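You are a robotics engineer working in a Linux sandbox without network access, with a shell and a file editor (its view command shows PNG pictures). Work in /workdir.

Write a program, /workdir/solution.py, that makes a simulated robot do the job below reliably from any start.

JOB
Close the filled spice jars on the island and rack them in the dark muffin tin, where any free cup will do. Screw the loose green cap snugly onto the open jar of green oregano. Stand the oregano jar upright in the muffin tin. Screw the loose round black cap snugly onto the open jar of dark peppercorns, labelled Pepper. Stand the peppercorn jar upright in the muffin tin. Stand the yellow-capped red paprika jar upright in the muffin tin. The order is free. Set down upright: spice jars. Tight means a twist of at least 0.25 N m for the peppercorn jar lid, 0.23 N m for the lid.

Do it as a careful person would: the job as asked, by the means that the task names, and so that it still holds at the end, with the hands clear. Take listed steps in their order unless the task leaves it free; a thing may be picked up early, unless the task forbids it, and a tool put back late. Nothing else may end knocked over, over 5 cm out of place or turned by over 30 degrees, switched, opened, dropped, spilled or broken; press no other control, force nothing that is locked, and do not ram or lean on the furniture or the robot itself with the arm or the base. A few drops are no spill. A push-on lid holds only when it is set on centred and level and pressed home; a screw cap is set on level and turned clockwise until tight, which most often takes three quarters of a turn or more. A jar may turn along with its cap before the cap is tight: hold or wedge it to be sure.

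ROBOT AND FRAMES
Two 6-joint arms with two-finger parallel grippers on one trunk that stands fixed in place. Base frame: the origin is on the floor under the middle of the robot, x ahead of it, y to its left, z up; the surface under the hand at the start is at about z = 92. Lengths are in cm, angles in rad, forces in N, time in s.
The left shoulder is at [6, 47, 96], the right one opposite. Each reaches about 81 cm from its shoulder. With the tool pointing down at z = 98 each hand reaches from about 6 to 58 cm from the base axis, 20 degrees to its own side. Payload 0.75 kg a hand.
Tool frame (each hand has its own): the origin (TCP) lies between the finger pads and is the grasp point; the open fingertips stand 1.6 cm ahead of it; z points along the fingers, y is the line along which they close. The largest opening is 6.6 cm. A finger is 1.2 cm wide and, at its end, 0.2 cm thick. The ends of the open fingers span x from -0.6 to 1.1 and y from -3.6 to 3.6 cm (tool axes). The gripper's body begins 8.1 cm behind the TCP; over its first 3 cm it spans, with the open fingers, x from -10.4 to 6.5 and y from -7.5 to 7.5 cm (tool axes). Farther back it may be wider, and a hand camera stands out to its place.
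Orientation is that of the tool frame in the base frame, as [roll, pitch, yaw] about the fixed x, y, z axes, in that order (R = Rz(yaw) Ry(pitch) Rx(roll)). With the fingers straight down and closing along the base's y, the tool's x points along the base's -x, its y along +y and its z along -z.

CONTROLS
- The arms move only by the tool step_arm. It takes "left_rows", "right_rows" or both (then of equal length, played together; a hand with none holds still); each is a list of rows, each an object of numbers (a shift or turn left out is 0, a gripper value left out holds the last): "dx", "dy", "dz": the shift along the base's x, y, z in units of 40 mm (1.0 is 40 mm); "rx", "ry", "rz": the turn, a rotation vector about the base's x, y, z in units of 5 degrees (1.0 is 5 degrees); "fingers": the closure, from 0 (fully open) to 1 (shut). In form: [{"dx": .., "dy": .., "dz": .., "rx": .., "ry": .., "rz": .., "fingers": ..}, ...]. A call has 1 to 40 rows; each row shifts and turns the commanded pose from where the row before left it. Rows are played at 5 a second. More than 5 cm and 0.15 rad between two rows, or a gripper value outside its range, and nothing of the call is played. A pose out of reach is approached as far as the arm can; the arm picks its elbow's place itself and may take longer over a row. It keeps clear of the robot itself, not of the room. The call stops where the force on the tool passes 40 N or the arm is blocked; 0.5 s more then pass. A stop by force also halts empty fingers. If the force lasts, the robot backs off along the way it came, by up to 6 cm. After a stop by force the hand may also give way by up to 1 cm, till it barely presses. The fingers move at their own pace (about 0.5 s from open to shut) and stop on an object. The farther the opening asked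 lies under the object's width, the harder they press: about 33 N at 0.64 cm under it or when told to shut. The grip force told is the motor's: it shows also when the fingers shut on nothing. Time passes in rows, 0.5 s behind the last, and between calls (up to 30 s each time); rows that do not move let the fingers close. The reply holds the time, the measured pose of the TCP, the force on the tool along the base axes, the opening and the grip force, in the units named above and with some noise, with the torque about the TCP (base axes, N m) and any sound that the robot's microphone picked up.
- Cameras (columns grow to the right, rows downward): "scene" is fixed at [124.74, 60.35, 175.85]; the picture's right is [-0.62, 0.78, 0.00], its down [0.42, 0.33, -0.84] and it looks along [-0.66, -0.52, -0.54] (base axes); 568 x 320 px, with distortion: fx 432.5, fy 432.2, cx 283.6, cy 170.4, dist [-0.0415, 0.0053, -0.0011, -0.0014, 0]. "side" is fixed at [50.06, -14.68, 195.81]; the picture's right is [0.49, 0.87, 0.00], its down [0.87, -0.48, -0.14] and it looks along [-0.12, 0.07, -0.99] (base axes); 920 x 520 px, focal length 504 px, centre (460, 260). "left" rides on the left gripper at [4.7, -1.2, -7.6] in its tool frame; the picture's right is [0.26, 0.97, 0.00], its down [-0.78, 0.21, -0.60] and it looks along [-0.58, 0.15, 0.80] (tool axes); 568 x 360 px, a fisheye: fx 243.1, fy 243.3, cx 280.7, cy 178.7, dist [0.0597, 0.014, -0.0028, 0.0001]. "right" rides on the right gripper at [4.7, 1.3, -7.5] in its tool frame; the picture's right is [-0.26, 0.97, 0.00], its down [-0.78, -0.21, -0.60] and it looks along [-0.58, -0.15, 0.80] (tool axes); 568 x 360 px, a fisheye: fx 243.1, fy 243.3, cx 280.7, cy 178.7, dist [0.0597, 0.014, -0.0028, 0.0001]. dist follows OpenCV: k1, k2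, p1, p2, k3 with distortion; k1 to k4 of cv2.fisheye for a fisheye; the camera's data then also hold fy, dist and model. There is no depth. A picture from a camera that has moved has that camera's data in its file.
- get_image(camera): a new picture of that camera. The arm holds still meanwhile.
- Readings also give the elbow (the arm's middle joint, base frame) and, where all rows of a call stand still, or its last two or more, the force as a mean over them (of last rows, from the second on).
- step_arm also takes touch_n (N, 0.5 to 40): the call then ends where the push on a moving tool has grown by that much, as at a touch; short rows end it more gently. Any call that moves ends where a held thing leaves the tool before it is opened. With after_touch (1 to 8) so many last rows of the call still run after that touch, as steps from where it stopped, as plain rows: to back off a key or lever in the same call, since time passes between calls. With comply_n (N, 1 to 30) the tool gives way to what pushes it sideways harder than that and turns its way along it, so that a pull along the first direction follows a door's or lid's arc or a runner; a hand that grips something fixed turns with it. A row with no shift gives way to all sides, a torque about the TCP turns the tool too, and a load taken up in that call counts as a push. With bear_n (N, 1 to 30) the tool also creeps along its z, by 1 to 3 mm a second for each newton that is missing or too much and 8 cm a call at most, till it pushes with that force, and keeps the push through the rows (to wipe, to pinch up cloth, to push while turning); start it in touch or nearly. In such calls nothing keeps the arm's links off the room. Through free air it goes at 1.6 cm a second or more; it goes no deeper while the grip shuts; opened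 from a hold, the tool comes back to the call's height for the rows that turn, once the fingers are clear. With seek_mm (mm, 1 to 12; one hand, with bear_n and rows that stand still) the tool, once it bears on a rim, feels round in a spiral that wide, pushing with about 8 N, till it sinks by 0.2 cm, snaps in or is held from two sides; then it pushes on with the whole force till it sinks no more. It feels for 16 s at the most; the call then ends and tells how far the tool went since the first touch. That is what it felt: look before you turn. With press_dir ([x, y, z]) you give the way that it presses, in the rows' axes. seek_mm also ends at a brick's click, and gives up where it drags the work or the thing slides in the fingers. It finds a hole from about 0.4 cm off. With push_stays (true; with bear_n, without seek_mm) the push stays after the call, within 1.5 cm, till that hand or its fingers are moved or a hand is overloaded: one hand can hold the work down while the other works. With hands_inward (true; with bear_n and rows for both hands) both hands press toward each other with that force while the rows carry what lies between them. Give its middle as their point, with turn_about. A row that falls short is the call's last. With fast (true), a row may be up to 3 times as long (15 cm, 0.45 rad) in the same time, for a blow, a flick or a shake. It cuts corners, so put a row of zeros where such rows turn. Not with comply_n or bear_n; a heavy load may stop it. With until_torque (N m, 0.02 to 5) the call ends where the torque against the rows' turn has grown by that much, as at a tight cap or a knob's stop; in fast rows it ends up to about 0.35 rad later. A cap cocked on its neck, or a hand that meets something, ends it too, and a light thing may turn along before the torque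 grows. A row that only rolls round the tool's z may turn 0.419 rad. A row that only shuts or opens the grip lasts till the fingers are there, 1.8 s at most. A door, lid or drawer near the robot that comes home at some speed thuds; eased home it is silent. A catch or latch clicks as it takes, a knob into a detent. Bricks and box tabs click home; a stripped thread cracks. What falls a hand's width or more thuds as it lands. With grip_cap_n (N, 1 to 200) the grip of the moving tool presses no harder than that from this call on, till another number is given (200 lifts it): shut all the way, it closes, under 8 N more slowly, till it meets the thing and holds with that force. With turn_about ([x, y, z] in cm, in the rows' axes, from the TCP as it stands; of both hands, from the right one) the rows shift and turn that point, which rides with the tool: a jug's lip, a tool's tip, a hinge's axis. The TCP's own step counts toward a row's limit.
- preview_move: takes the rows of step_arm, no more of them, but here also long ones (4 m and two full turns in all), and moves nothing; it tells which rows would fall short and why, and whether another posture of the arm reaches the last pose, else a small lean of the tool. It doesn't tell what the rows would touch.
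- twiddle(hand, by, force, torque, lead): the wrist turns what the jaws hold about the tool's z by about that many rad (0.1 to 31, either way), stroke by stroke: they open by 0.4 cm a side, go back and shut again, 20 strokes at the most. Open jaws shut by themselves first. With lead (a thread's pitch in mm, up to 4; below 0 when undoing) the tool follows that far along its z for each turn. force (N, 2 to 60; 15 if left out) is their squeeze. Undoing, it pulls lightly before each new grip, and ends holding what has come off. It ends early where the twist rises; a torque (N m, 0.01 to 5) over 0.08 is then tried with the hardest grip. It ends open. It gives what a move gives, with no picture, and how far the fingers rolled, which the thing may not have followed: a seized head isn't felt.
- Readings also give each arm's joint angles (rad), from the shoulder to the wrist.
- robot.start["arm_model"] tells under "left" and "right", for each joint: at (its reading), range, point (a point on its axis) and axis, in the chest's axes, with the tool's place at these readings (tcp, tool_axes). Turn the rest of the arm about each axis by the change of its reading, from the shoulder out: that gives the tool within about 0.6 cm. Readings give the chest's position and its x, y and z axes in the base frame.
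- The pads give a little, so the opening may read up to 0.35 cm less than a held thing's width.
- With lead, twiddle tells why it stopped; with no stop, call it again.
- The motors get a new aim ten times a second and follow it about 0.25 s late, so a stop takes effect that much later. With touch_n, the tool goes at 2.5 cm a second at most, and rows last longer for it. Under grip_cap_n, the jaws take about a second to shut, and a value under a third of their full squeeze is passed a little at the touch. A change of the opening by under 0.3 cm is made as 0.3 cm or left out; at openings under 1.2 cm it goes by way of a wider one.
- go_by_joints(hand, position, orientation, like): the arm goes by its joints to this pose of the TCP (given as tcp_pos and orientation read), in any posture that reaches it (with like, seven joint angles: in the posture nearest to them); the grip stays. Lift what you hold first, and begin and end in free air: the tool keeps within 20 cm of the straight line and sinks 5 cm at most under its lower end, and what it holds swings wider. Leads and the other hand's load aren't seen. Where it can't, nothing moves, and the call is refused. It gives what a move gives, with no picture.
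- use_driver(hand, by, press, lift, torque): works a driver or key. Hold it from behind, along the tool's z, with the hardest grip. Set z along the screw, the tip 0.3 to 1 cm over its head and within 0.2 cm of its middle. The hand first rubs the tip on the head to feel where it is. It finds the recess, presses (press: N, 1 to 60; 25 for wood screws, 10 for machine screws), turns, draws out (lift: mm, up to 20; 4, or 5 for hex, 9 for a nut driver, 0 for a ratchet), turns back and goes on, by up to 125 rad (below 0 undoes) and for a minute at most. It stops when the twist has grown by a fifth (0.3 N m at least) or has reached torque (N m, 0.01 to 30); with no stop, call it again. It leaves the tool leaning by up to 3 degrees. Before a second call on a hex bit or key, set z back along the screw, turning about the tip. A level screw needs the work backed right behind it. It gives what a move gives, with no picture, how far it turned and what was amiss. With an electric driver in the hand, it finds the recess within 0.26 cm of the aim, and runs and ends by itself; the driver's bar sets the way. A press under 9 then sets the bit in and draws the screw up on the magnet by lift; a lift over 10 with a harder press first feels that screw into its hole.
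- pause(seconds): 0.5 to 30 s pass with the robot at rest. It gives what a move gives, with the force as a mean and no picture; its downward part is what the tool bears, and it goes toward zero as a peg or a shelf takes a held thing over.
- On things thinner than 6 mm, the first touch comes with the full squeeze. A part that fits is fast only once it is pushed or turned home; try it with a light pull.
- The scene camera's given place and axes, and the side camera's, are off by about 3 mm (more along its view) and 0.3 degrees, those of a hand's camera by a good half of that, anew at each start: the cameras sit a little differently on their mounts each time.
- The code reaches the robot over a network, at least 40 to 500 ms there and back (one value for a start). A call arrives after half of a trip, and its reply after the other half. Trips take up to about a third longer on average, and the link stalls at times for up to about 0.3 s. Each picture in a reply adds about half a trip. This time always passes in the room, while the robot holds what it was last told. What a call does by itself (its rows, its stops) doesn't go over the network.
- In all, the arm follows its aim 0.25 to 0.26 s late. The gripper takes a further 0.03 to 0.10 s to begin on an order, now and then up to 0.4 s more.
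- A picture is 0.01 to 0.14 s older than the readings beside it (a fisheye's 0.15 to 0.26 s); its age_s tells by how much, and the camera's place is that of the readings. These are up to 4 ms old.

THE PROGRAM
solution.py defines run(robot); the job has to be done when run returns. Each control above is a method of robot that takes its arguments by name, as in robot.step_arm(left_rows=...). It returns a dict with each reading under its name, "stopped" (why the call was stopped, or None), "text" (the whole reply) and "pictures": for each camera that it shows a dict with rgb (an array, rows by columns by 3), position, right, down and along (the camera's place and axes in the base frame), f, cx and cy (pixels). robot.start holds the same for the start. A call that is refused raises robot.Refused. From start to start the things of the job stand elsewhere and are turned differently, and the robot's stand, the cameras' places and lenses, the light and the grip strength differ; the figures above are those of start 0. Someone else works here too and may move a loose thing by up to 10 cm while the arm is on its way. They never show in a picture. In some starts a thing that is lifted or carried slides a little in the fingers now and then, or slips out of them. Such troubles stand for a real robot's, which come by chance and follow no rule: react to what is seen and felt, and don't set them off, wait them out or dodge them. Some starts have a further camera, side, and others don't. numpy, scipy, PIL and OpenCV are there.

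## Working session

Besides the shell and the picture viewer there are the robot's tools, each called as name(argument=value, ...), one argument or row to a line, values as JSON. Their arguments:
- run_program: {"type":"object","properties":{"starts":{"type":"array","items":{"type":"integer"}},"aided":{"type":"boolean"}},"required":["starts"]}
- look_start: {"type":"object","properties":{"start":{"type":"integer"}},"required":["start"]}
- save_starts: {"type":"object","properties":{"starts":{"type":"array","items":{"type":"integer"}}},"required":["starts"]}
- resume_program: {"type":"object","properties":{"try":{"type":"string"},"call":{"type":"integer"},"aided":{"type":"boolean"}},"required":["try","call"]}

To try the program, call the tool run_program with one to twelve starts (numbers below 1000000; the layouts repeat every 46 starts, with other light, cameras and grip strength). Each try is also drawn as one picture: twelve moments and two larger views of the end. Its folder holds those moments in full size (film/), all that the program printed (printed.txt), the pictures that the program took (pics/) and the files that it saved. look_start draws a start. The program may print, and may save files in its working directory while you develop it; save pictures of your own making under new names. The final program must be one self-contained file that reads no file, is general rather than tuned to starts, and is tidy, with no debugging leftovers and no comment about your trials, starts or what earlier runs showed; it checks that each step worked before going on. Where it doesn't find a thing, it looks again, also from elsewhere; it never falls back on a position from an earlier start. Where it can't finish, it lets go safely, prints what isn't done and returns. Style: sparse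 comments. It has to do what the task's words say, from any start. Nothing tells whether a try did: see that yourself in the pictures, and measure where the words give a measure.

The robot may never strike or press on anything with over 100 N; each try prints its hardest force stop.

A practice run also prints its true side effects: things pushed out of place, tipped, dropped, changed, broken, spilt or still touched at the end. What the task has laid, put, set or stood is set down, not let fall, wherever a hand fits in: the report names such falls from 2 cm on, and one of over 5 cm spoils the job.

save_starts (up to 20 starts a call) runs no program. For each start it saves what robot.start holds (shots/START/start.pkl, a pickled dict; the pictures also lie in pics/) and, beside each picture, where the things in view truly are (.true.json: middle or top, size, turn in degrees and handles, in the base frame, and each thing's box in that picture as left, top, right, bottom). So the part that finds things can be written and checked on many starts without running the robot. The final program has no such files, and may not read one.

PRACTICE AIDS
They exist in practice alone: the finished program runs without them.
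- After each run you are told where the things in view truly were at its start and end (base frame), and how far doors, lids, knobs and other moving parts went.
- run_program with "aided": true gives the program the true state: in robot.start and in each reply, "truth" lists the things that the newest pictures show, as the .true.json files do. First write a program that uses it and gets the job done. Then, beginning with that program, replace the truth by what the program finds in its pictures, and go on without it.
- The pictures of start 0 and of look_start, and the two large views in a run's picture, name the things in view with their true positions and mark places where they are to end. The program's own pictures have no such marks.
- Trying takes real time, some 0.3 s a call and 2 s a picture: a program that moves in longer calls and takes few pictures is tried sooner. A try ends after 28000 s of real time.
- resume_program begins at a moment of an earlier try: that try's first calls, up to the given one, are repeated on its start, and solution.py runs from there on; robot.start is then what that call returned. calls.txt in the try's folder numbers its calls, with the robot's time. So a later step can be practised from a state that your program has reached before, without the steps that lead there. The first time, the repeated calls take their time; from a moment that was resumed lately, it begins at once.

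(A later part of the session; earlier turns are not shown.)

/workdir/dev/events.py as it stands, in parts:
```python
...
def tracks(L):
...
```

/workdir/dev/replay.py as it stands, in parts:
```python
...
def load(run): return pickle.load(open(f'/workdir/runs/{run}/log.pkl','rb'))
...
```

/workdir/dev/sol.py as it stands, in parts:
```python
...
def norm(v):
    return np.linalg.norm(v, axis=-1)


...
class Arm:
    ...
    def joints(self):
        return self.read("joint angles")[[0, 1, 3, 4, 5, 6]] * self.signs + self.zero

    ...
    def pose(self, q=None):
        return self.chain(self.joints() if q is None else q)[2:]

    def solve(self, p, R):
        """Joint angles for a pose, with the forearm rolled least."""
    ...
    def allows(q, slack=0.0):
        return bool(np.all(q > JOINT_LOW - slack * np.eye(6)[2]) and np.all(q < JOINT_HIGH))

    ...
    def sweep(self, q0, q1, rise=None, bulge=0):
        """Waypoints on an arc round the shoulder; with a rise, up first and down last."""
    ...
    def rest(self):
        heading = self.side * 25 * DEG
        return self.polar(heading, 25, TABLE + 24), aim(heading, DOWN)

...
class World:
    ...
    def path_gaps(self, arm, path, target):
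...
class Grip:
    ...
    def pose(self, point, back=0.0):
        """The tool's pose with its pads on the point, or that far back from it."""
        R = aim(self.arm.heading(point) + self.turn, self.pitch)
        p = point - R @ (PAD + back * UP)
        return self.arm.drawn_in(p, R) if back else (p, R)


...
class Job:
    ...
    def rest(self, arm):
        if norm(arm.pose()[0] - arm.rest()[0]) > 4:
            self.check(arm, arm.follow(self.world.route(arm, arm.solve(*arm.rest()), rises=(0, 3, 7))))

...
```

```bash
cd /workdir; cat dev/src/3_view.py dev/logger.py dev/trace.py dev/x_b.py dev/build.sh dev/replay.py
```

```text
# ---------------------------------------------------------------- pictures

FINGER_HULLS = (
    np.array([(x, y, 1.65) for x in (-.2, .95) for y in (0, .25)]
             + [(x, y, -4.8) for x in (-1.5, 2.7) for y in (0, 3.2)]),
    np.array([(x, y, z) for x in (-2, 2.7) for y in (0, 3.5) for z in (-4.6, -10)]),
)


class Camera:
    """A camera and its errors: six joint zeros if it rides on an arm, then a turn and a shift on its mount."""

    def __init__(self, name, arm=None):
        self.name, self.arm = name, arm
        self.errors = np.zeros(12)
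        self.counter_shade = None
        self.spread = (np.r_[np.array([1.7, .5, .5, 3, 3, 4, .2, .2, .2]) * DEG, .13, .13, .22] if arm
                       else np.r_[np.zeros(6), np.full(3, .3 * DEG), np.full(3, .35)])


class View:
    """One picture with its lens, its place and the parts that the robot hides."""

    def __init__(self, picture, camera):
        self.camera, arm = camera, camera.arm
        self.log = np.log(picture["rgb"].astype(np.float32) + 6)
        self.grey = np.ascontiguousarray(self.log.mean(2))
        self.colours = None
        self.focal = np.array([picture["f"], picture.get("fy", picture["f"])])
        self.centre = np.array([picture["cx"], picture["cy"]])
        self.fisheye = picture.get("model") == "fisheye"
        self.dist = np.array(picture.get("dist", [0] * 5), float)
        u, _, v = np.linalg.svd(np.column_stack([picture["right"], picture["down"], picture["along"]]))
        self.joints = arm.joints() - arm.zero if arm else np.zeros(6)
        p, R = self.carrier(self.joints)
        self.mount = (picture["position"] - p) @ R, R.T @ u @ v
        self.recalibrate()
        self.hidden = np.ones(self.grey.shape, np.uint8)
        self.hidden[3:-3, 3:-3] = 0
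        if arm:
            self.hide_fingers(arm)

    def carrier(self, q):
        return self.camera.arm.pose(q) if self.camera.arm else (np.zeros(3), np.eye(3))

    def placed(self, errors, q=None):
        p, R = self.carrier(self.joints + errors[:6] if q is None else q)
        return p + R @ (self.mount[0] + errors[9:]), R @ rot(errors[6:9]) @ self.mount[1]

    def recalibrate(self):
        self.pos, self.R = self.placed(self.camera.errors)

    def project(self, points, pos=None, R=None):
        q = (points - (self.pos if pos is None else pos)) @ (self.R if R is None else R)
        x, y, z = np.moveaxis(q, -1, 0)
        k = self.dist
        if self.fisheye:
            r = np.hypot(x, y) + 1e-9
            t = np.arctan2(r, z)
            s = np.minimum(t * t, 2.5)
            m = t * (1 + s * (k[0] + s * (k[1] + s * (k[2] + s * k[3])))) / r
            u, v = x * m, y * m
        else:
            z = np.maximum(z, 1e-3)
            x, y = np.clip(x / z, -1.5, 1.5), np.clip(y / z, -1.5, 1.5)
            s = x * x + y * y
            m = 1 + s * (k[0] + s * (k[1] + s * k[4]))
            u = x * m + 2 * k[2] * x * y + k[3] * (s + 2 * x * x)
            v = y * m + k[2] * (s + 2 * y * y) + 2 * k[3] * x * y
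        return np.stack([u, v], -1) * self.focal + self.centre

    def sees(self, uv):
        pixel = np.clip(uv + .5, 0, np.array(self.hidden.shape[::-1]) - 1).astype(int)
        return self.hidden[pixel[..., 1], pixel[..., 0]] == 0

    def hide(self, corners, margin=1):
        """Masks the convex body with these corners."""
        t = np.linspace(0, 1, 7)[:, None, None, None]
        points = (corners[:, None] * t + corners[None] * (1 - t)).reshape(-1, 3)
        points = points[unit(points - self.pos) @ self.R[:, 2] > .1]
        if len(points):
            hull = cv2.convexHull(self.project(points).astype(np.int32))
            cv2.fillConvexPoly(self.hidden, hull, 1)
            cv2.polylines(self.hidden, [hull], True, 1, 2 * margin + 1)

    def without(self, bodies):
        view = copy.copy(self)
        view.hidden = self.hidden.copy()
        for body in bodies:
            view.hide(body.corners())
        return view

    def hide_fingers(self, arm):
        p, R = arm.pose()
        for hull, side in itertools.product(FINGER_HULLS, (-1, 1)):
            self.hide(p + ((hull + [0, arm.opening() / 2, 0]) * [1, side, 1]) @ R.T, 5)
        rows, columns = np.indices(self.hidden.shape)
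        self.hidden[np.hypot(columns - self.centre[0], rows - self.centre[1]) > 1.12 * self.focal[0]] = 1

    def hide_arm(self, arm):
        elbow, wrist, p, R = arm.chain(arm.joints())
        cube = np.array(list(itertools.product((-1, 1), repeat=3)))
        base = arm.shoulder - 8 * UP
        for a, b in ((base, arm.shoulder), (arm.shoulder, elbow), (elbow, wrist), (wrist, p - 10 * R[:, 2])):
            self.hide(np.vstack([a + 4.5 * cube, b + 4.5 * cube]))
        wide = arm.opening() / 2
        self.hide(p + np.vstack([cube * [1, wide + .5, 0] + [0, 0, 1.6], cube * [2.7, 7.6, 2.7] - [0, 0, 7.8]]) @ R.T)
        self.hide(p + (cube * [9, 2.4, 3.4] - [2.5, 0, 11]) @ R.T)

    def outline(self, points, tangents, outward, pos=None, R=None):
        """Pixels of edge points and the edges' outward normals in the picture."""
        uv = self.project(points, pos, R)
        along = unit(self.project(points + .02 * tangents, pos, R) - uv)
        normal = along[..., ::-1] * [1, -1]
        flip = np.sign(((self.project(points + .02 * outward, pos, R) - uv) * normal).sum(-1))
        return uv, normal * flip[..., None]

    def find_edges(self, image, uv, normal, reach, least):
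        """Nearest strong rise of the image along each normal: its pixel, and whether there is one."""
        t = np.arange(-reach - 1, reach + 1.01, .25)
        profile = sample(image, uv[:, None] + t[:, None] * normal[:, None])
        rise, t = profile[:, 4:] - profile[:, :-4], t[2:-2]
        k = (rise * np.exp(-.35 * (t / reach) ** 2)).argmax(1)
        found = uv + t[k][:, None] * normal
        return found, (rise[np.arange(len(k)), k] > least) & (k > 0) & (k < len(t) - 1) & self.sees(found)


def slopes(image, blur, scale):
    """Gradient of a picture, saturated so that weak and strong edges count alike."""
    smooth = cv2.GaussianBlur(image, (0, 0), blur)
    g = np.dstack([cv2.Sobel(smooth, cv2.CV_32F, 1, 0), cv2.Sobel(smooth, cv2.CV_32F, 0, 1)]) / 8
    return (g / (norm(g)[..., None] + scale)).astype(np.float32)


class Grid:
    """Cells on a level plane; rows run along x, columns along y."""

    def __init__(self, low, high, cell):
        self.low, self.cell = np.array(low, float), cell
        self.xy = np.stack(np.meshgrid(*[np.arange(a, b, cell) for a, b in zip(low, high)], indexing="ij"), -1)

    def plane(self, z):
        return np.dstack([self.xy, np.full(self.xy.shape[:2], z)])

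    def best(self, score):
        k = np.unravel_index(score.argmax(), score.shape)
        return self.xy[k], float(score[k])

    def lookup(self, values, points):
        k = np.round((points[..., :2] - self.low) / self.cell).astype(int)
        return values[np.clip(k[..., 0], 0, values.shape[0] - 1), np.clip(k[..., 1], 0, values.shape[1] - 1)]




import pickle as _pk, traceback as _tb, time as _time
np.set_printoptions(precision=2, suppress=True, linewidth=170)
_run = run
class _Log:
    def __init__(s, robot):
        s._r = robot; s.start = robot.start; s.Refused = robot.Refused; s.log = [('start', {}, robot.start)]; s.truth = robot.start.get('truth')
    def __getattr__(s, name):
        def f(**k):
            r = getattr(s._r, name)(**k); s.log.append((name, k, r)); s.truth = r.get('truth') or s.truth
            for l in r['text'].split('\n'):
                if not l.startswith(('left_', 'right_', 'chest', 'clock', 'taken', 'head')) and 'joints allow' not in l and 'torque grew' not in l and l.strip(): print('   #%d' % (len(s.log) - 1), name, l[:200])
            return r
        return f
def run(robot):
    global LOG
    LOG = r = _Log(robot)
    try: _run(r)
    except Exception: print(''.join(l + '\n' for l in _tb.format_exc().split('\n') if l.strip(' ~^'))[-900:])
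    finally:
        _pk.dump(r.log, open('log.pkl', 'wb')); print('calls', len(r.log), 'pictures', sum(n == 'get_image' for n, _, _ in r.log), 'cpu %.0f' % _time.process_time())


def tstr(*keys):
    return ' '.join('%s(%.1f,%.1f,%.1f y%d t%s)' % (t['name'][:3] + t['name'][-3:], *t['centre'], t['yaw'], t.get('tilt')) for t in LOG.truth or [] if any(k in t['name'] for k in keys or ('lid', 'jar')))
def ncall(): return len(LOG.log) - 1 + OFFSET
OFFSET = 0
def _wrap(cls, name, after):
    f = getattr(cls, name)
    def g(self, *a, **k):
        r = f(self, *a, **k); after(self, r, *a, **k); return r
    setattr(cls, name, g)
import sys as _sys, types as _types
_sys.modules['solmod'] = _m = _types.ModuleType('solmod')
for _k, _v in list(globals().items()):
    if isinstance(_v, type) and _v.__module__ == __name__: _v.__module__ = 'solmod'; setattr(_m, _k, _v)
def save_state(job):
    import pickle
    rb = job.link.robot; job.link.robot = None; pickle.dump(job, open('state%d.pkl' % ncall(), 'wb')); job.link.robot = rb
def load_state(robot, run, n):
    global OFFSET
    import pickle
    job = pickle.load(open('/workdir/runs/%s/state%d.pkl' % (run, n), 'rb')); job.link.robot = robot; OFFSET = n
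    jars, caps = make_things()
    for old, new in zip(job.world.jars + job.world.caps, jars + caps):
        state = {k: getattr(old, k) for k in ('xy', 'base', 'capped', 'tight', 'cup', 'cap') if hasattr(old, k)}; h = old.height
        old.__dict__ = {**new.__dict__, **state}
    for j in job.world.jars:
        if j.cap and j.capped: j.wear_cap(j.closed_height + .3 * (not j.tight))
    for c in job.eyes.cameras.values(): c.__dict__.setdefault('counter_shade', None)
    return job
def _step(self, r):
    a = r[1]
    print('#%d' % ncall(), '%s%s%d%s' % (a.thing.name[:3], a.take.arm.name[0].upper(), round(a.take.pitch / DEG), '>%d,%d' % tuple(a.xy) if a.cup is None else '=%d' % a.cup) if r[0] == 'carry' else r[0][0].upper() + a.name[0] + r[2].name[:3], end=' ')
_wrap(Planner, 'next_step', _step)
def _surv(self, r):
    import pickle
    pickle.dump(({n: c.errors for n, c in self.cameras.items()}, (self.world.tin.x, self.world.tin.y, self.world.tin.yaw)), open('cal.pkl', 'wb'))
_wrap(Eyes, 'survey', _surv)
_ostep = Job.step
def _jstep(self): save_state(self); _ostep(self)
Job.step = _jstep

_oinit = Trouble.__init__
def _tinit(self, *a): _oinit(self, *a); print('!#%d' % ncall(), end=' ')
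Trouble.__init__ = _tinit
_wrap(Eyes, 'locate', lambda s, r, v, t: print('  loc#%d' % ncall(), t.name[:3], t.xy, '%.2f' % r))
_wrap(Job, 'grasp', lambda s, r, a, t: print('  grasp', a.opening(), a.pose()[0]))
_wrap(Job, 'lower', lambda s, r, a, p, R: print('  lower', a.pose()[0] - p, a.force()))
_wrap(Eyes, 'measure_cap', lambda s, r, v, l: print('  cap', l.foot, '%.2f' % r))
def _sn(s, r, a):
    L = LOG.log; i = max(k for k in range(len(L)) if 'until_torque' in L[k][1])
    print('  snug', r, ['%.0f:%.2f/%.2f' % (x[2][a.name + '_joint angles'][6] / DEG, x[2][a.name + '_moment'][2], x[2][s.world.other(a).name + '_moment'][2]) for x in L[i - 1:]]); s.link.call('get_image', camera='scene'); print(tstr())
_wrap(Job, 'snug', _sn)
def run(robot):
    job = load_state(robot, '015_start0', 98)
    while not all(jar.racked for jar in job.world.jars): job.step()
#!/bin/bash
# build.sh [extra files]: dev build (with logger); build.sh final
cd /workdir
if [ "$1" = final ]; then cat dev/src/[1-9]_*.py > solution.py; else cat dev/src/[1-9]_*.py "$@" dev/logger.py > solution.py; fi
cat dev/src/[1-9]_*.py > dev/sol.py
python -c "import ast;ast.parse(open('solution.py').read())"
import sys; sys.path.insert(0,'/workdir/dev')
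from sol import *; import pickle, glob, os, time
np.set_printoptions(precision=2,suppress=True,linewidth=170)
def load(run): return pickle.load(open(f'/workdir/runs/{run}/log.pkl','rb'))
def truth_of(tr):
    o={}; jars=sorted([t for t in tr if t['name']=='spice jar'],key=lambda t:t['centre'][1])
    for t in tr:
        n=t['name']
        if n=='muffin tin': o['tin']=t
        elif n=='peppercorn jar': o['pep']=t
        elif n=='peppercorn jar lid': o['bla']=t
        elif n=='lid': o['gre' if t['centre'][2]<96 else 'yel']=t
    if len(jars)==2: o['pap'],o['ore']=jars
    return o
def views_of(L,cal=None,upto=None):
    class R_: start=L[0][2]
    link=Link(R_); arms={n:Arm(link,n) for n in ('left','right')}; out={}
    cams={n:Camera(n,arms.get(n)) for n in L[0][2]['pictures']}
    for n,e in (cal or {}).items():
        cams[n].errors=e
        if n in arms: arms[n].zero=e[:6]
    for i,(n,k,r) in enumerate(L[:upto]):
        if 'left_tcp_pos' in r: link.last=r
        if i==0: continue
        for c,p in r['pictures'].items():
            v=View(p,cams[c]); v.rgb=p['rgb']; v.name=c; v.state=link.last; v.truth=r.get('truth')
            for a in arms.values():
                if a is not v.camera.arm: v.hide_arm(a)
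            out[i]=v
    return arms,cams,out
def calibrated(run,n=12):
    L=load(run); f=f'/workdir/runs/{run}/cal.pkl'
    if not os.path.exists(f):
        arms,cams,V=views_of(L); H=list(V.values())[:n]; tin,_=search_tin([v for v in H if not v.camera.arm])
        M=[(v,match_tin(v,tin,turn_to_tin(v,tin) if v.camera.arm else v.R)) for v in H]; tin,e=calibrate([m for m in M if m[1]],tin)
        [v.recalibrate() for v in H]
        M=[(v,match_tin(v,tin,v.R)) for v in H]; tin,e=calibrate([m for m in M if m[1]],tin); print(run,np.array(e))
        pickle.dump(({n:c.errors for n,c in cams.items()},(tin.x,tin.y,tin.yaw)),open(f,'wb'))
    cal,t=pickle.load(open(f,'rb'))
    return (L,Tin(*t))+views_of(L,cal)
def resumed(run,base,n):
    """log of a resumed run, with the base run's calibration"""
    L=load(base)[:n+1]+load(run)[1:]; cal,t=pickle.load(open(f'/workdir/runs/{base}/cal.pkl','rb'))
    return (L,Tin(*t))+views_of(L,cal)
```

```bash
cd /workdir; for s in 1 2 3 6 7 9; do echo "== $s"; grep -v "stops so far" runs/019_start$s/printed.txt | cut -c1-420 | head -20; ls runs/019_start$s | tr '\n' ' '; echo; done; cat dev/events.py dev/mlog.py
```

```text
== 1
   #69 step_arm stopped in row 1 (right hand): the force on the tool passed its limit at 40 N (the readings are from after the stop); the commanded pose is now the measured one
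   #73 step_arm stopped in row 3 (right hand): the force on the tool passed its limit at 40 N (the readings are from after the stop); the commanded pose is now the measured one
!#73 Setback: the right arm was stopped: stopped in row 3 (right hand): the force on the tool passed its limit at 40 N (the readings are from after the stop); the commanded pose is now the measured one.
!#75 Setback: there is no place for the paprika jar.
!#77 Setback: there is no place for the paprika jar.
!#79 Setback: there is no place for the paprika jar.
!#81 Setback: there is no place for the paprika jar.
!#83 Setback: there is no place for the paprika jar.
!#85 Setback: there is no place for the paprika jar.
!#87 Setback: there is no place for the paprika jar.
calls 88 pictures 19 cpu 16
cal.pkl calls.txt film film.png log.pkl pics printed.txt solution.py state50.pkl 
== 2
#58 papL36=10 #82 Clore !#133 Setback: no free way for the left arm.
!#133 Setback: no free way for the left arm.
!#133 Setback: no free way for the left arm.
!#133 Setback: no free way for the left arm.
!#133 Setback: no free way for the left arm.
!#133 Setback: no free way for the left arm.
!#133 Setback: no free way for the left arm.
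!#133 Setback: no free way for the left arm.
calls 134 pictures 25 cpu 14
cal.pkl calls.txt film film.png log.pkl pics printed.txt solution.py state58.pkl state82.pkl 
== 3
#50 papL26=4 #81 oreL60>30,18 #103 Clore #144 Tlore #215 oreL36=10 #245 pepR48>38,-12 #266 Crpep !#348 Setback: no free way for the right arm.
!#348 Setback: no free way for the right arm.
!#348 Setback: no free way for the right arm.
!#348 Setback: no free way for the right arm.
!#348 Setback: no free way for the right arm.
!#348 Setback: no free way for the right arm.
!#348 Setback: no free way for the right arm.
!#348 Setback: no free way for the right arm.
calls 349 pictures 38 cpu 17
cal.pkl calls.txt film film.png log.pkl pics printed.txt solution.py state103.pkl state144.pkl state215.pkl state245.pkl state266.pkl state50.pkl state81.pkl 
== 6
#50 papR36=4 #79 Clore !#93 Setback: no free way for the left arm.
!#95 Setback: there is no place for the green cap.
!#97 Setback: there is no place for the green cap.
!#99 Setback: there is no place for the green cap.
!#101 Setback: there is no place for the green cap.
!#103 Setback: there is no place for the green cap.
!#105 Setback: there is no place for the green cap.
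!#107 Setback: there is no place for the green cap.
calls 108 pictures 21 cpu 20
cal.pkl calls.txt film film.png log.pkl pics printed.txt solution.py state50.pkl state79.pkl 
== 7
#50 papL36=10    #62 step_arm heard: thud
   #62 step_arm stopped in row 8 (left hand): the held thing left the tool; the commanded pose is now the measured one
!#62 Setback: the paprika jar slipped out of the left hand.
   #122 step_arm stopped in row 1 (left hand): the force on the tool passed its limit at 40 N (the readings are from after the stop); the commanded pose is now the measured one
   #126 step_arm stopped in row 1 (left hand): the force on the tool passed its limit at 41 N (the readings are from after the stop); the commanded pose is now the measured one
!#127 Setback: the left hand missed the green cap.
!#172 Setback: no free way for the left arm.
!#273 Setback: the peppercorn jar found no footing.
!#307 Setback: the black cap is not where it was.
!#523 Setback: the peppercorn jar found no footing.
!#533 Setback: the peppercorn jar found no footing.
!#543 Setback: the peppercorn jar found no footing.
calls 544 pictures 83 cpu 35
cal.pkl calls.txt film film.png log.pkl pics printed.txt solution.py state111.pkl state147.pkl state198.pkl state218.pkl state241.pkl state304.pkl state333.pkl state358.pkl state382.pkl state407.pkl state430.pkl state452.pkl state475.pkl state497.pkl state50.pkl state85.pkl 
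== 9
#50 papR36=4 #81 oreL60>40,14 #100 Clore !#152 Setback: no free way for the left arm.
!#152 Setback: no free way for the left arm.
!#152 Setback: no free way for the left arm.
!#152 Setback: no free way for the left arm.
!#152 Setback: no free way for the left arm.
!#152 Setback: no free way for the left arm.
!#152 Setback: no free way for the left arm.
!#152 Setback: no free way for the left arm.
calls 153 pictures 25 cpu 14
cal.pkl calls.txt film film.png log.pkl pics printed.txt solution.py state100.pkl state50.pkl state81.pkl 
# events.py run...: slips and moves from an aided log
import sys, pickle, numpy as np
from scipy.spatial.transform import Rotation
np.set_printoptions(precision=1,suppress=True,linewidth=170)
def tracks(L):
    cur={}; out=[]
    for n,k,r in L:
        T=[t for t in r.get('truth') or [] if t['name'] in('spice jar','lid','peppercorn jar','peppercorn jar lid','muffin tin')]; now={}
        for t in sorted(T,key=lambda t:min([np.linalg.norm(np.subtract(t['centre'],u['centre'])) for u in cur.values() if u['name']==t['name']] or [99])):
            c=[(np.linalg.norm(np.subtract(t['centre'],u['centre'])),key) for key,u in cur.items() if u['name']==t['name'] and key not in now]
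            nn=sum(u['name']==t['name'] for u in {**cur,**now}.values())
            if c and (min(c)[0]<9 or nn>=(2 if t['name'] in('lid','spice jar') else 1)): key=min(c)[1]
            else: key=t['name'][:3]+t['name'][-3:]+'%d'%t['centre'][1]
            now[key]=t
        cur.update(now); out.append(now)
    return out
def events(L):
    TR=tracks(L); last={}; rd=L[0][2]
    for i,((n,k,r),now) in enumerate(zip(L,TR)):
        if 'left_tcp_pos' in r: rd=r
        for key,t in now.items():
            c=np.array(t['centre'],float); rel=None
            for a in('left','right'):
                p=np.array(rd[a+'_tcp_pos']); R=Rotation.from_euler('xyz',rd[a+'_orientation']).as_matrix()
                if rd[a+'_gripper_force']>5 and np.linalg.norm((c-p)[:2])<4.5 and abs(c[2]-p[2])<8: rel=(a,(c-p)@R)
            if key in last and 'left_tcp_pos' in r:
                j,c0,rel0,t0=last[key]
                if rel and rel0 and rel[0]==rel0[0]:
                    if np.linalg.norm(rel[1]-rel0[1])>.45 or abs(t['tilt']-t0['tilt'])>4: print('  #%d SLIDE'%i,key,rel[0],rel0[1],rel[1],'tilt',t0['tilt'],t['tilt'],'z',c[2],'open',rd[rel[0]+'_opening'])
                elif i-j==1 and (np.linalg.norm(c-c0)>.7 or abs(t.get('tilt',0)-t0.get('tilt',0))>6): print('  #%d %s'%(i,'DROP' if rel0 else 'MOVE'),key,c0,c,'tilt',t0.get('tilt'),t.get('tilt'),'L',np.array(rd['left_tcp_pos']),'R',np.array(rd['right_tcp_pos']))
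                elif np.linalg.norm(c-c0)>1.5 and not rel0 and not rel: print('  #%d..%d move'%(j,i),key,c0,c)
            if 'left_tcp_pos' in r or key not in last: last[key]=(i,c,rel,t)
if __name__=='__main__':
    for run in sys.argv[1:]:
        print(run); events(pickle.load(open(f'/workdir/runs/{run}/log.pkl','rb')))
import pickle, sys, cv2, numpy as np
# mlog.py run cam out cols scale [indices]
L=pickle.load(open(f'runs/{sys.argv[1]}/log.pkl','rb')); cam=sys.argv[2]; cols=int(sys.argv[4]); sc=float(sys.argv[5])
idx=[int(x) for x in sys.argv[6:]]
ims=[]
for i,(n,k,r) in enumerate(L):
    if idx and i not in idx: continue
    for c,p in r['pictures'].items():
        if c in cam.split(','):
            im=cv2.resize(p['rgb'][:,:,::-1].copy(),(int(568*sc),int(360*sc)),interpolation=cv2.INTER_AREA if sc<1 else cv2.INTER_CUBIC)
            cv2.putText(im,str(i),(5,20),0,0.6,(0,255,255),2); ims.append(im)
while len(ims)%cols: ims.append(np.zeros_like(ims[0]))
cv2.imwrite(sys.argv[3],np.vstack([np.hstack(ims[i:i+cols]) for i in range(0,len(ims),cols)]))
```

```bash
cd /workdir; cat > dev/t_route.py <<'EOF'
import sys; sys.path.insert(0,'/workdir/dev')
from replay import *
import sol, types
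sys.modules['solmod']=sol
def state(run,n): return pickle.load(open(f'/workdir/runs/{run}/state{n}.pkl','rb'))
if __name__=='__main__':
  for run,n in (('019_start2',82),('019_start3',266),('019_start9',100),('019_start6',79)):
    job=state(run,n); L=load(run); last=[r for _,_,r in (L if run!='019_start6' else L[:94]) if 'left_tcp_pos' in r][-1]; job.link.last=last
    for arm in job.arms:
        q=arm.joints(); print(run,arm.name,q,arm.pose()[0])
        if norm(arm.pose()[0]-arm.rest()[0])>4:
            goal=arm.solve(*arm.rest())
            for rise in (None,0,3):
                path=arm.sweep(q,goal,rise,0); print(rise,[arm.allows(x,.12) for x in path[1:]].count(False),abs(np.diff(path,axis=0))[1:].max(0),job.world.path_gaps(arm,path,None))
EOF
python dev/t_route.py
```

```text
019_start2 left [-0.49  0.25  1.14 -0.16  1.88  0.81] [ 39.97  25.45 109.15]
None 0 [0.06 0.04 0.04 0.01 0.01 0.05] [ 4.84  5.32  5.83  7.42  7.8   8.18  9.94 11.44 12.85 14.2  15.5  17.08 18.57 20.29 21.07 22.44 23.6 ]
0 1 [0.06 0.06 0.13 0.01 0.08 0.05] [ 4.84  6.55  8.26  9.97 11.69 11.73 11.78 11.82 11.86 12.9  12.85 12.8  14.   15.37 16.67 17.93 19.17 20.38 21.95 22.44 23.6  23.6 ]
3 7 [0.06 0.12 0.29 0.03 0.17 0.05] [ 4.84  6.81  8.78 10.75 12.72 13.96 14.72 14.76 14.81 14.84 14.88 15.49 15.83 15.78 15.94 17.27 18.55 19.77 20.96 22.13 23.53 24.63 23.7  23.6 ]
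019_start2 right [-0.45 -0.32  1.52  0.    1.92 -0.02] [ 28.14 -57.8  117.26]
019_start3 left [ 0.44 -0.32  1.51  0.    1.93 -0.  ] [ 28.26  57.52 117.56]
019_start3 right [ 0.84  0.46  0.73 -0.03  2.03  0.74] [ 36.46 -13.95 111.52]
None 0 [0.06 0.05 0.07 0.   0.03 0.04] [ 5.35  5.59  5.84  6.08  7.41  9.16 10.69 12.58 14.41 15.14 15.04 15.   16.13 17.49 18.11 18.37 19.79 21.12 23.14 23.37 23.6 ]
0 3 [0.06 0.15 0.29 0.01 0.14 0.04] [ 5.35  6.85  8.34  9.37  9.41  9.44  9.48  9.52 10.29 12.11 13.53 15.19 16.   16.   16.   16.59 17.49 19.03 19.37 19.79 21.79 22.95 23.57 23.6  23.6 ]
3 6 [0.07 0.14 0.32 0.01 0.19 0.04] [ 5.35  7.22  8.94 10.   10.99 11.11 11.22 11.33 11.45 11.57 13.39 15.3  16.81 16.66 17.   17.12 18.46 19.25 20.24 21.62 22.27 23.83 25.7  26.6  25.1  23.6 ]
019_start9 left [-0.78  0.42  0.81  0.01  1.86  0.73] [ 39.6   14.16 110.73]
None 0 [0.06 0.05 0.06 0.   0.01 0.04] [ 6.99  7.26  7.53  7.8   8.1   9.67 11.4  13.1  14.73 16.28 18.34 19.5  21.45 21.72 21.99 22.26 22.53 22.8  23.07 23.33 23.6 ]
0 1 [0.06 0.15 0.28 0.   0.16 0.04] [ 6.99  8.74 10.5  11.95 11.98 12.   12.03 12.05 12.07 12.7  14.45 16.06 17.38 18.7  20.61 21.65 23.46 23.48 23.5  23.52 23.54 23.56 23.58 23.6  23.6 ]
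3 3 [0.06 0.14 0.29 0.   0.17 0.04] [ 6.99  8.64 10.29 11.78 12.7  13.57 13.67 13.77 13.87 13.97 14.06 14.19 15.64 17.31 18.9  20.43 21.9  23.65 24.93 26.13 26.23 26.32 26.41 26.51 26.6  25.1  23.6 ]
019_start9 right [-0.45 -0.31  1.49  0.    1.94 -0.01] [ 28.28 -57.61 117.89]
019_start6 left [-1.    0.71  0.78  0.    1.65  0.7 ] [35.07  1.6  97.36]
None 0 [0.05 0.05 0.07 0.   0.03 0.02] [ 1.5   2.63  0.54 -0.85 -0.97  0.13  1.66  3.62  5.58  7.3   9.11 10.48 11.57 13.61 14.28 14.95 15.61 16.28 16.94 17.61 18.27 18.94 19.61 20.27 20.94 21.6  22.27 22.93
 23.6 ]
0 8 [0.06 0.14 0.27 0.   0.12 0.03] [ 1.5   1.93  2.23  2.62  3.51  4.23  5.02  5.    6.22  7.39  8.5   8.66  8.82  8.99  9.15  9.31  9.47  9.64 11.5  13.3  15.02 16.68 18.27 20.   20.2  22.14 22.3  22.46
 22.62 22.79 22.95 23.11 23.27 23.44 23.6  23.6 ]
3 9 [0.06 0.13 0.24 0.   0.14 0.03] [ 1.5   2.03  2.23  2.62  3.66  4.43  5.1   5.48  6.74  7.95  9.09 10.18 10.39 10.61 10.83 11.05 11.26 11.48 11.7  12.45 14.2  15.88 17.5  19.05 20.55 22.33 22.84 24.25
 25.08 25.29 25.51 25.73 25.95 26.16 26.38 26.6  25.1  23.6 ]
019_start6 right [-0.45 -0.31  1.5  -0.01  1.93 -0.01] [ 28.32 -57.78 117.56]
```

```bash
cd /workdir; python dev/events.py 019_start7 | cut -c1-170 | head -70
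```

```text
019_start7
  #62 DROP spijar-9 [34.1 -9.8 98.7] [ 35.7 -18.1  94.2] tilt 2 90 L [ 35.3 -10.  110.8] R [ 27.6 -58.  117. ]
  #62 DROP lidlid-9 [ 34.2  -9.9 103.2] [ 37.3 -22.3  94.2] tilt 2 90 L [ 35.3 -10.  110.8] R [ 27.6 -58.  117. ]
  #63 MOVE lidlid-9 [ 37.3 -22.3  94.2] [ 36.1 -22.7  94.2] tilt 90 90 L [ 28.2  57.5 117.2] R [ 27.7 -58.  117. ]
  #63 MOVE spijar-9 [ 35.7 -18.1  94.2] [ 34.5 -18.6  94.2] tilt 90 90 L [ 28.2  57.5 117.2] R [ 27.7 -58.  117. ]
  #118 SLIDE lidlid17 left [ 0.3 -0.2  6.1] [ 0.6 -0.5  3.5] tilt 0 0 z 92.9 open 0.0
  #119 SLIDE lidlid17 left [ 0.6 -0.5  3.5] [ 0.7 -0.6  2.6] tilt 0 0 z 92.9 open 0.0
  #258 SLIDE pepjar10 left [ 0.1 -0.4  0. ] [ 1.  -0.4  1.9] tilt 0 1 z 98.9 open 4.41
  #259 SLIDE pepjar10 left [ 1.  -0.4  1.9] [ 1.5 -0.4  2.3] tilt 1 4 z 98.3 open 4.41
  #267 SLIDE pepjar10 left [ 1.3 -0.4  2. ] [ 1.2 -0.5  1.5] tilt 0 0 z 98.1 open 4.38
  #268 SLIDE pepjar10 left [ 1.2 -0.5  1.5] [ 0.8 -0.4  0.9] tilt 0 0 z 98.1 open 4.41
  #270 SLIDE pepjar10 left [ 0.7 -0.4  0.5] [ 0.3 -0.4  0.1] tilt 0 0 z 98.1 open 4.41
  #271 SLIDE pepjar10 left [ 0.3 -0.4  0.1] [-0.  -0.4 -0.5] tilt 0 0 z 98.1 open 4.41
  #272 SLIDE pepjar10 left [-0.  -0.4 -0.5] [-0.5 -0.4 -1.5] tilt 0 0 z 98.1 open 4.38
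  #273 SLIDE pepjar10 left [-0.5 -0.4 -1.5] [-0.9 -0.4 -2.3] tilt 0 0 z 98.1 open 4.41
  #346 SLIDE pepjar10 left [ 0.2 -0.4  0. ] [ 0.4 -0.4  0.6] tilt 0 1 z 100.0 open 4.41
  #396 SLIDE pepjar10 left [ 0.2 -0.4  0.1] [ 0.7 -0.4  1.1] tilt 1 3 z 98.6 open 4.41
  #441 SLIDE pepjar10 left [ 0.1 -0.4  0. ] [ 0.8 -0.4  1.3] tilt 0 4 z 98.6 open 4.41
  #510 SLIDE pepjar10 left [ 0.1 -0.4  0.1] [ 1.4 -0.4  2.7] tilt 0 0 z 98.7 open 4.41
  #511 SLIDE pepjar10 left [ 1.4 -0.4  2.7] [ 0.4 -0.5  3.6] tilt 0 1 z 98.2 open 4.41
  #514 SLIDE pepjar10 left [ 0.5 -0.5  3.5] [ 0.1 -0.3  2.8] tilt 3 0 z 98.1 open 4.38
  #517 SLIDE pepjar10 left [-0.  -0.4  2.6] [-0.5 -0.3  1.7] tilt 0 0 z 98.1 open 4.38
  #518 SLIDE pepjar10 left [-0.5 -0.3  1.7] [-0.9 -0.3  1.1] tilt 0 0 z 98.1 open 4.44
  #519 SLIDE pepjar10 left [-0.9 -0.3  1.1] [-1.5 -0.4  0.1] tilt 0 0 z 98.1 open 4.41
  #520 SLIDE pepjar10 left [-1.5 -0.4  0.1] [-1.8 -0.4 -0.5] tilt 0 0 z 98.1 open 4.41
  #521 SLIDE pepjar10 left [-1.8 -0.4 -0.5] [-2.2 -0.4 -1.2] tilt 0 0 z 98.1 open 4.41
  #522 SLIDE pepjar10 left [-2.2 -0.4 -1.2] [-2.5 -0.3 -1.7] tilt 0 0 z 98.1 open 4.41
  #523 SLIDE pepjar10 left [-2.5 -0.3 -1.7] [-2.7 -0.4 -2.1] tilt 0 0 z 98.1 open 4.41
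```

View /workdir/runs/019_start7/film.png

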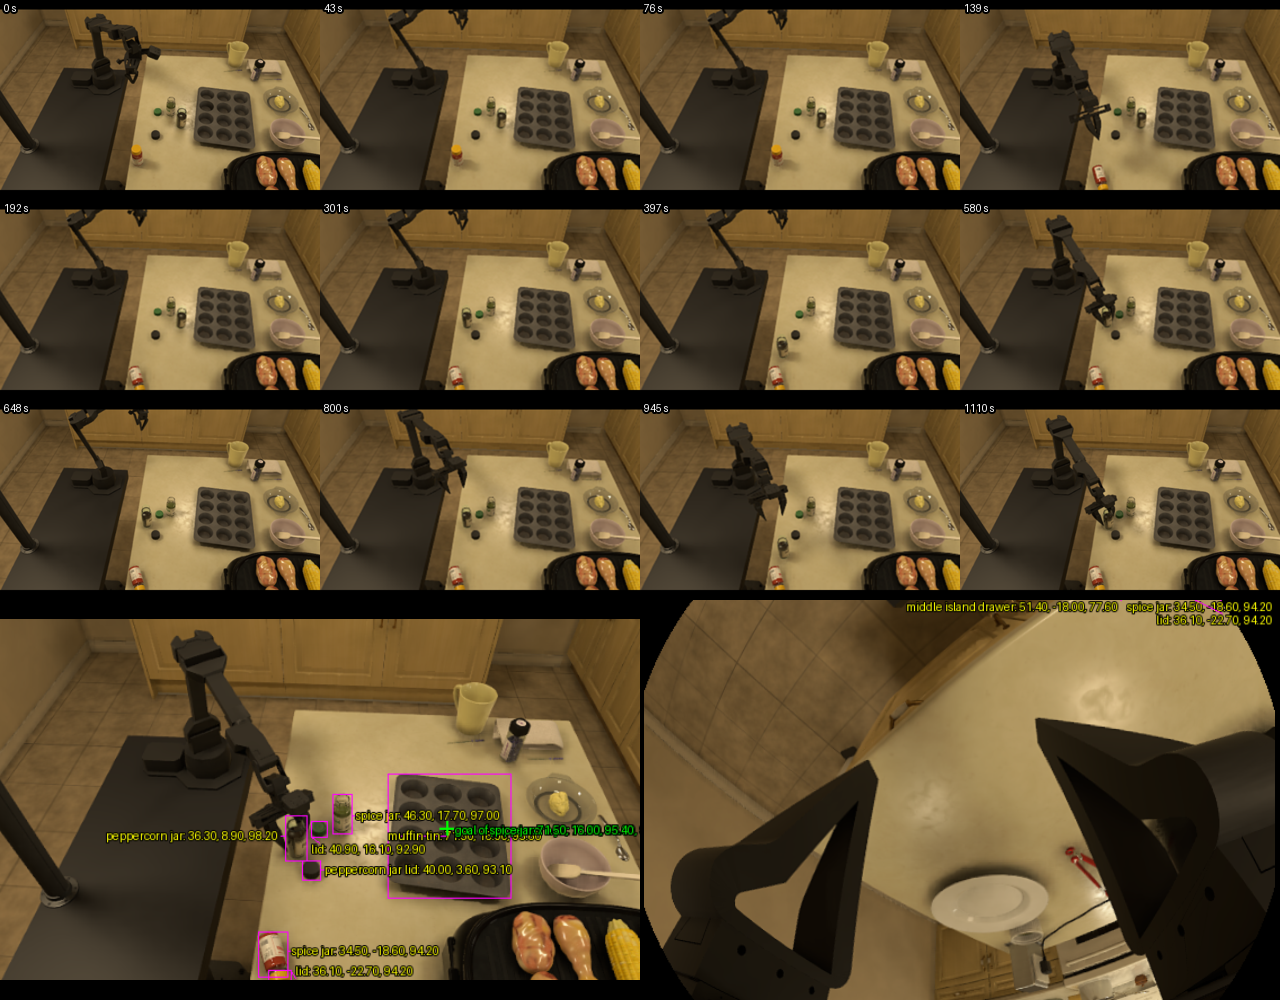

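```bash
cd /workdir; cat > dev/t_show.py <<'EOF'
# t_show.py run arm from to [names]: readings per call
import sys; sys.path.insert(0,'/workdir/dev')
from events import *
run,a,i0,i1=sys.argv[1],sys.argv[2],int(sys.argv[3]),int(sys.argv[4]); keys=sys.argv[5:]
L=pickle.load(open(f'/workdir/runs/{run}/log.pkl','rb')); TR=tracks(L)
for i in range(i0,min(i1+1,len(L))):
    n,k,r=L[i]
    if 'left_tcp_pos' not in r: print(i,n,k); continue
    rows=k.get(a+'_rows',[])
    print(i,n[:4],len(rows),{x:y for x,y in k.items() if 'rows' not in x} or '','t%.1f'%r['clock'],np.array(r[a+'_tcp_pos']),'F',np.array(r.get(a+'_mean force',r[a+'_ft_force'])).round(0),'o%.2f g%.0f'%(r[a+'_opening'],r[a+'_gripper_force']),*['%s %s t%s'%(key[:6],np.array(t['centre']),t.get('tilt')) for key,t in TR[i].items() if any(key.startswith(x) for x in keys)])
EOF
python dev/t_show.py 019_start7 left 57 63 spijar-9;  python dev/t_show.py 019_start7 left 254 274 pepjar; python dev/t_show.py 019_start3 right 255 264 pepjar
```

```text
57 step 2  t130.4 [ 32.8  -6.5 100.3] F [-6. 13. -0.] o6.60 g0 spijar [33.7 -9.9 97. ] t0
58 step 5  t132.3 [34.3 -9.7 98. ] F [-8. 16. -1.] o6.60 g0 spijar [33.7 -9.9 97. ] t0
59 step 1  t133.5 [34.5 -9.7 97.9] F [-8. 16. -2.] o6.60 g0 spijar [33.7 -9.9 97. ] t0
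60 step 2  t135.2 [34.5 -9.7 97.9] F [-8. 14. -0.] o4.08 g24 spijar [33.9 -9.8 97. ] t1
61 step 3  t136.8 [34.7 -9.7 99.7] F [  1.  -2. -10.] o4.08 g24 spijar [34.1 -9.8 98.7] t2
62 step 37  t139.5 [ 35.3 -10.  110.8] F [ 4. -8.  6.] o0.00 g14 spijar [ 35.7 -18.1  94.2] t90
63 step 39  t148.3 [ 28.2  57.5 117.2] F [12.  3.  9.] o0.00 g15 spijar [ 34.5 -18.6  94.2] t90
254 step 1  t531.7 [35.9 -5.5 98. ] F [  7. -13.   5.] o6.60 g0 pepjar [35.4 -6.  98.1] t0
255 step 1  t532.9 [36.  -5.7 98.5] F [-11.  19.  -5.] o6.60 g0 pepjar [35.4 -6.  98.1] t0
256 step 1  t534.0 [36.1 -5.7 98.3] F [-12.  21.  -5.] o6.60 g0 pepjar [35.4 -6.  98.1] t0
257 step 2  t535.5 [36.2 -5.7 98.3] F [-8. 15. -1.] o4.41 g24 pepjar [35.8 -5.8 98.2] t0
258 step 3  t537.1 [ 36.3  -5.8 101.1] F [-3.  6. -9.] o4.41 g24 pepjar [35.9 -6.  98.9] t1
259 step 26  t543.3 [ 35.8  10.2 101. ] F [-9. 10. -5.] o4.41 g24 pepjar [35.4 10.1 98.3] t4
260 step 1  t544.4 [ 36.1  10.  101. ] F [ 0. -0. 12.] o4.41 g24 pepjar [35.6  9.9 98.2] t3
261 step 1  t545.6 [ 36.2   9.9 100.9] F [ 2. -4. 14.] o4.41 g24 pepjar [35.7  9.8 98.2] t2
262 step 1  t546.7 [ 36.1   9.9 100.9] F [ 7. -7. 20.] o4.41 g24 pepjar [35.7  9.8 98.2] t2
263 step 1  t547.9 [ 36.   10.1 100.8] F [ 6. -4. 19.] o4.41 g24 pepjar [35.5 10.  98.2] t1
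264 step 1  t549.0 [ 35.9  10.1 100.8] F [ 7. -8. 25.] o4.41 g24 pepjar [35.5 10.  98.2] t1
265 step 1  t550.2 [ 35.8  10.2 100.5] F [ 7. -5. 26.] o4.41 g24 pepjar [35.3 10.1 98.1] t0
266 step 1  t551.4 [ 35.8  10.2 100.5] F [-7. 10. 17.] o4.41 g24 pepjar [35.3 10.1 98.1] t0
267 step 3  t552.9 [ 36.    9.9 100. ] F [-1.  2. 32.] o4.38 g24 pepjar [35.4  9.8 98.1] t0
268 step 3  t554.5 [35.9  9.9 99.3] F [-3.  1. 30.] o4.41 g24 pepjar [35.4  9.9 98.1] t0
269 step 3  t556.0 [35.8  9.9 98.9] F [-1. -2. 34.] o4.41 g24 pepjar [35.3  9.9 98.1] t0
270 step 3  t557.5 [35.7 10.  98.3] F [-1. -2. 34.] o4.41 g24 pepjar [35.3  9.9 98.1] t0
271 step 3  t559.1 [35.7 10.  97.7] F [-4. -1. 35.] o4.41 g24 pepjar [35.2  9.9 98.1] t0
272 step 3  t560.6 [35.8 10.1 96.5] F [-6. -1. 31.] o4.38 g23 pepjar [35.3 10.  98.1] t0
273 step 3  t562.2 [35.8 10.1 95.6] F [-5. -1. 31.] o4.41 g24 pepjar [35.3 10.1 98.1] t0
274 step 2  t563.5 [35.8 10.2 95.6] F [ 1. -6.  6.] o4.41 g25 pepjar [35.3 10.2 98.1] t0
255 step 1  t444.7 [43.1  4.6 99.2] F [-14. -17.  -4.] o6.61 g0 pepjar [43.2  4.2 98.1] t0
256 step 2  t446.0 [43.2  4.6 99.2] F [-11. -14.  -1.] o4.43 g23 pepjar [43.1  4.2 98.2] t0
257 step 3  t447.4 [ 43.3   4.7 101.4] F [ -0.  -2. -10.] o4.43 g22 pepjar [ 43.2   4.2 100.4] t1
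258 step 12  t450.6 [ 38.7 -11.8 102.4] F [2. 0. 5.] o4.43 g23 pepjar [ 38.6 -12.1 101.3] t1
259 step 1  t451.6 [ 38.5 -11.7 101.1] F [1. 1. 5.] o4.43 g23 pepjar [ 38.4 -12.  100.1] t0
260 step 3  t453.0 [ 38.4 -11.8  99.5] F [-0.  1.  5.] o4.43 g23 pepjar [ 38.2 -12.1  98.5] t1
261 step 3  t454.3 [ 38.5 -11.8  99.2] F [-0.  1.  9.] o4.41 g23 pepjar [ 38.4 -12.1  98.2] t1
262 step 3  t455.9 [ 38.8 -11.6  99. ] F [ 0.  1. 11.] o4.30 g20 pepjar [ 38.4 -12.1  98.2] t0
263 step 2  t457.0 [ 38.8 -11.6  99. ] F [ 3.  5. -3.] o4.28 g20 pepjar [ 38.4 -12.1  98.2] t0
264 step 2  t458.4 [ 38.8 -11.6  99. ] F [ 2.  3. -3.] o6.59 g0 pepjar [ 38.4 -12.1  98.1] t0
```

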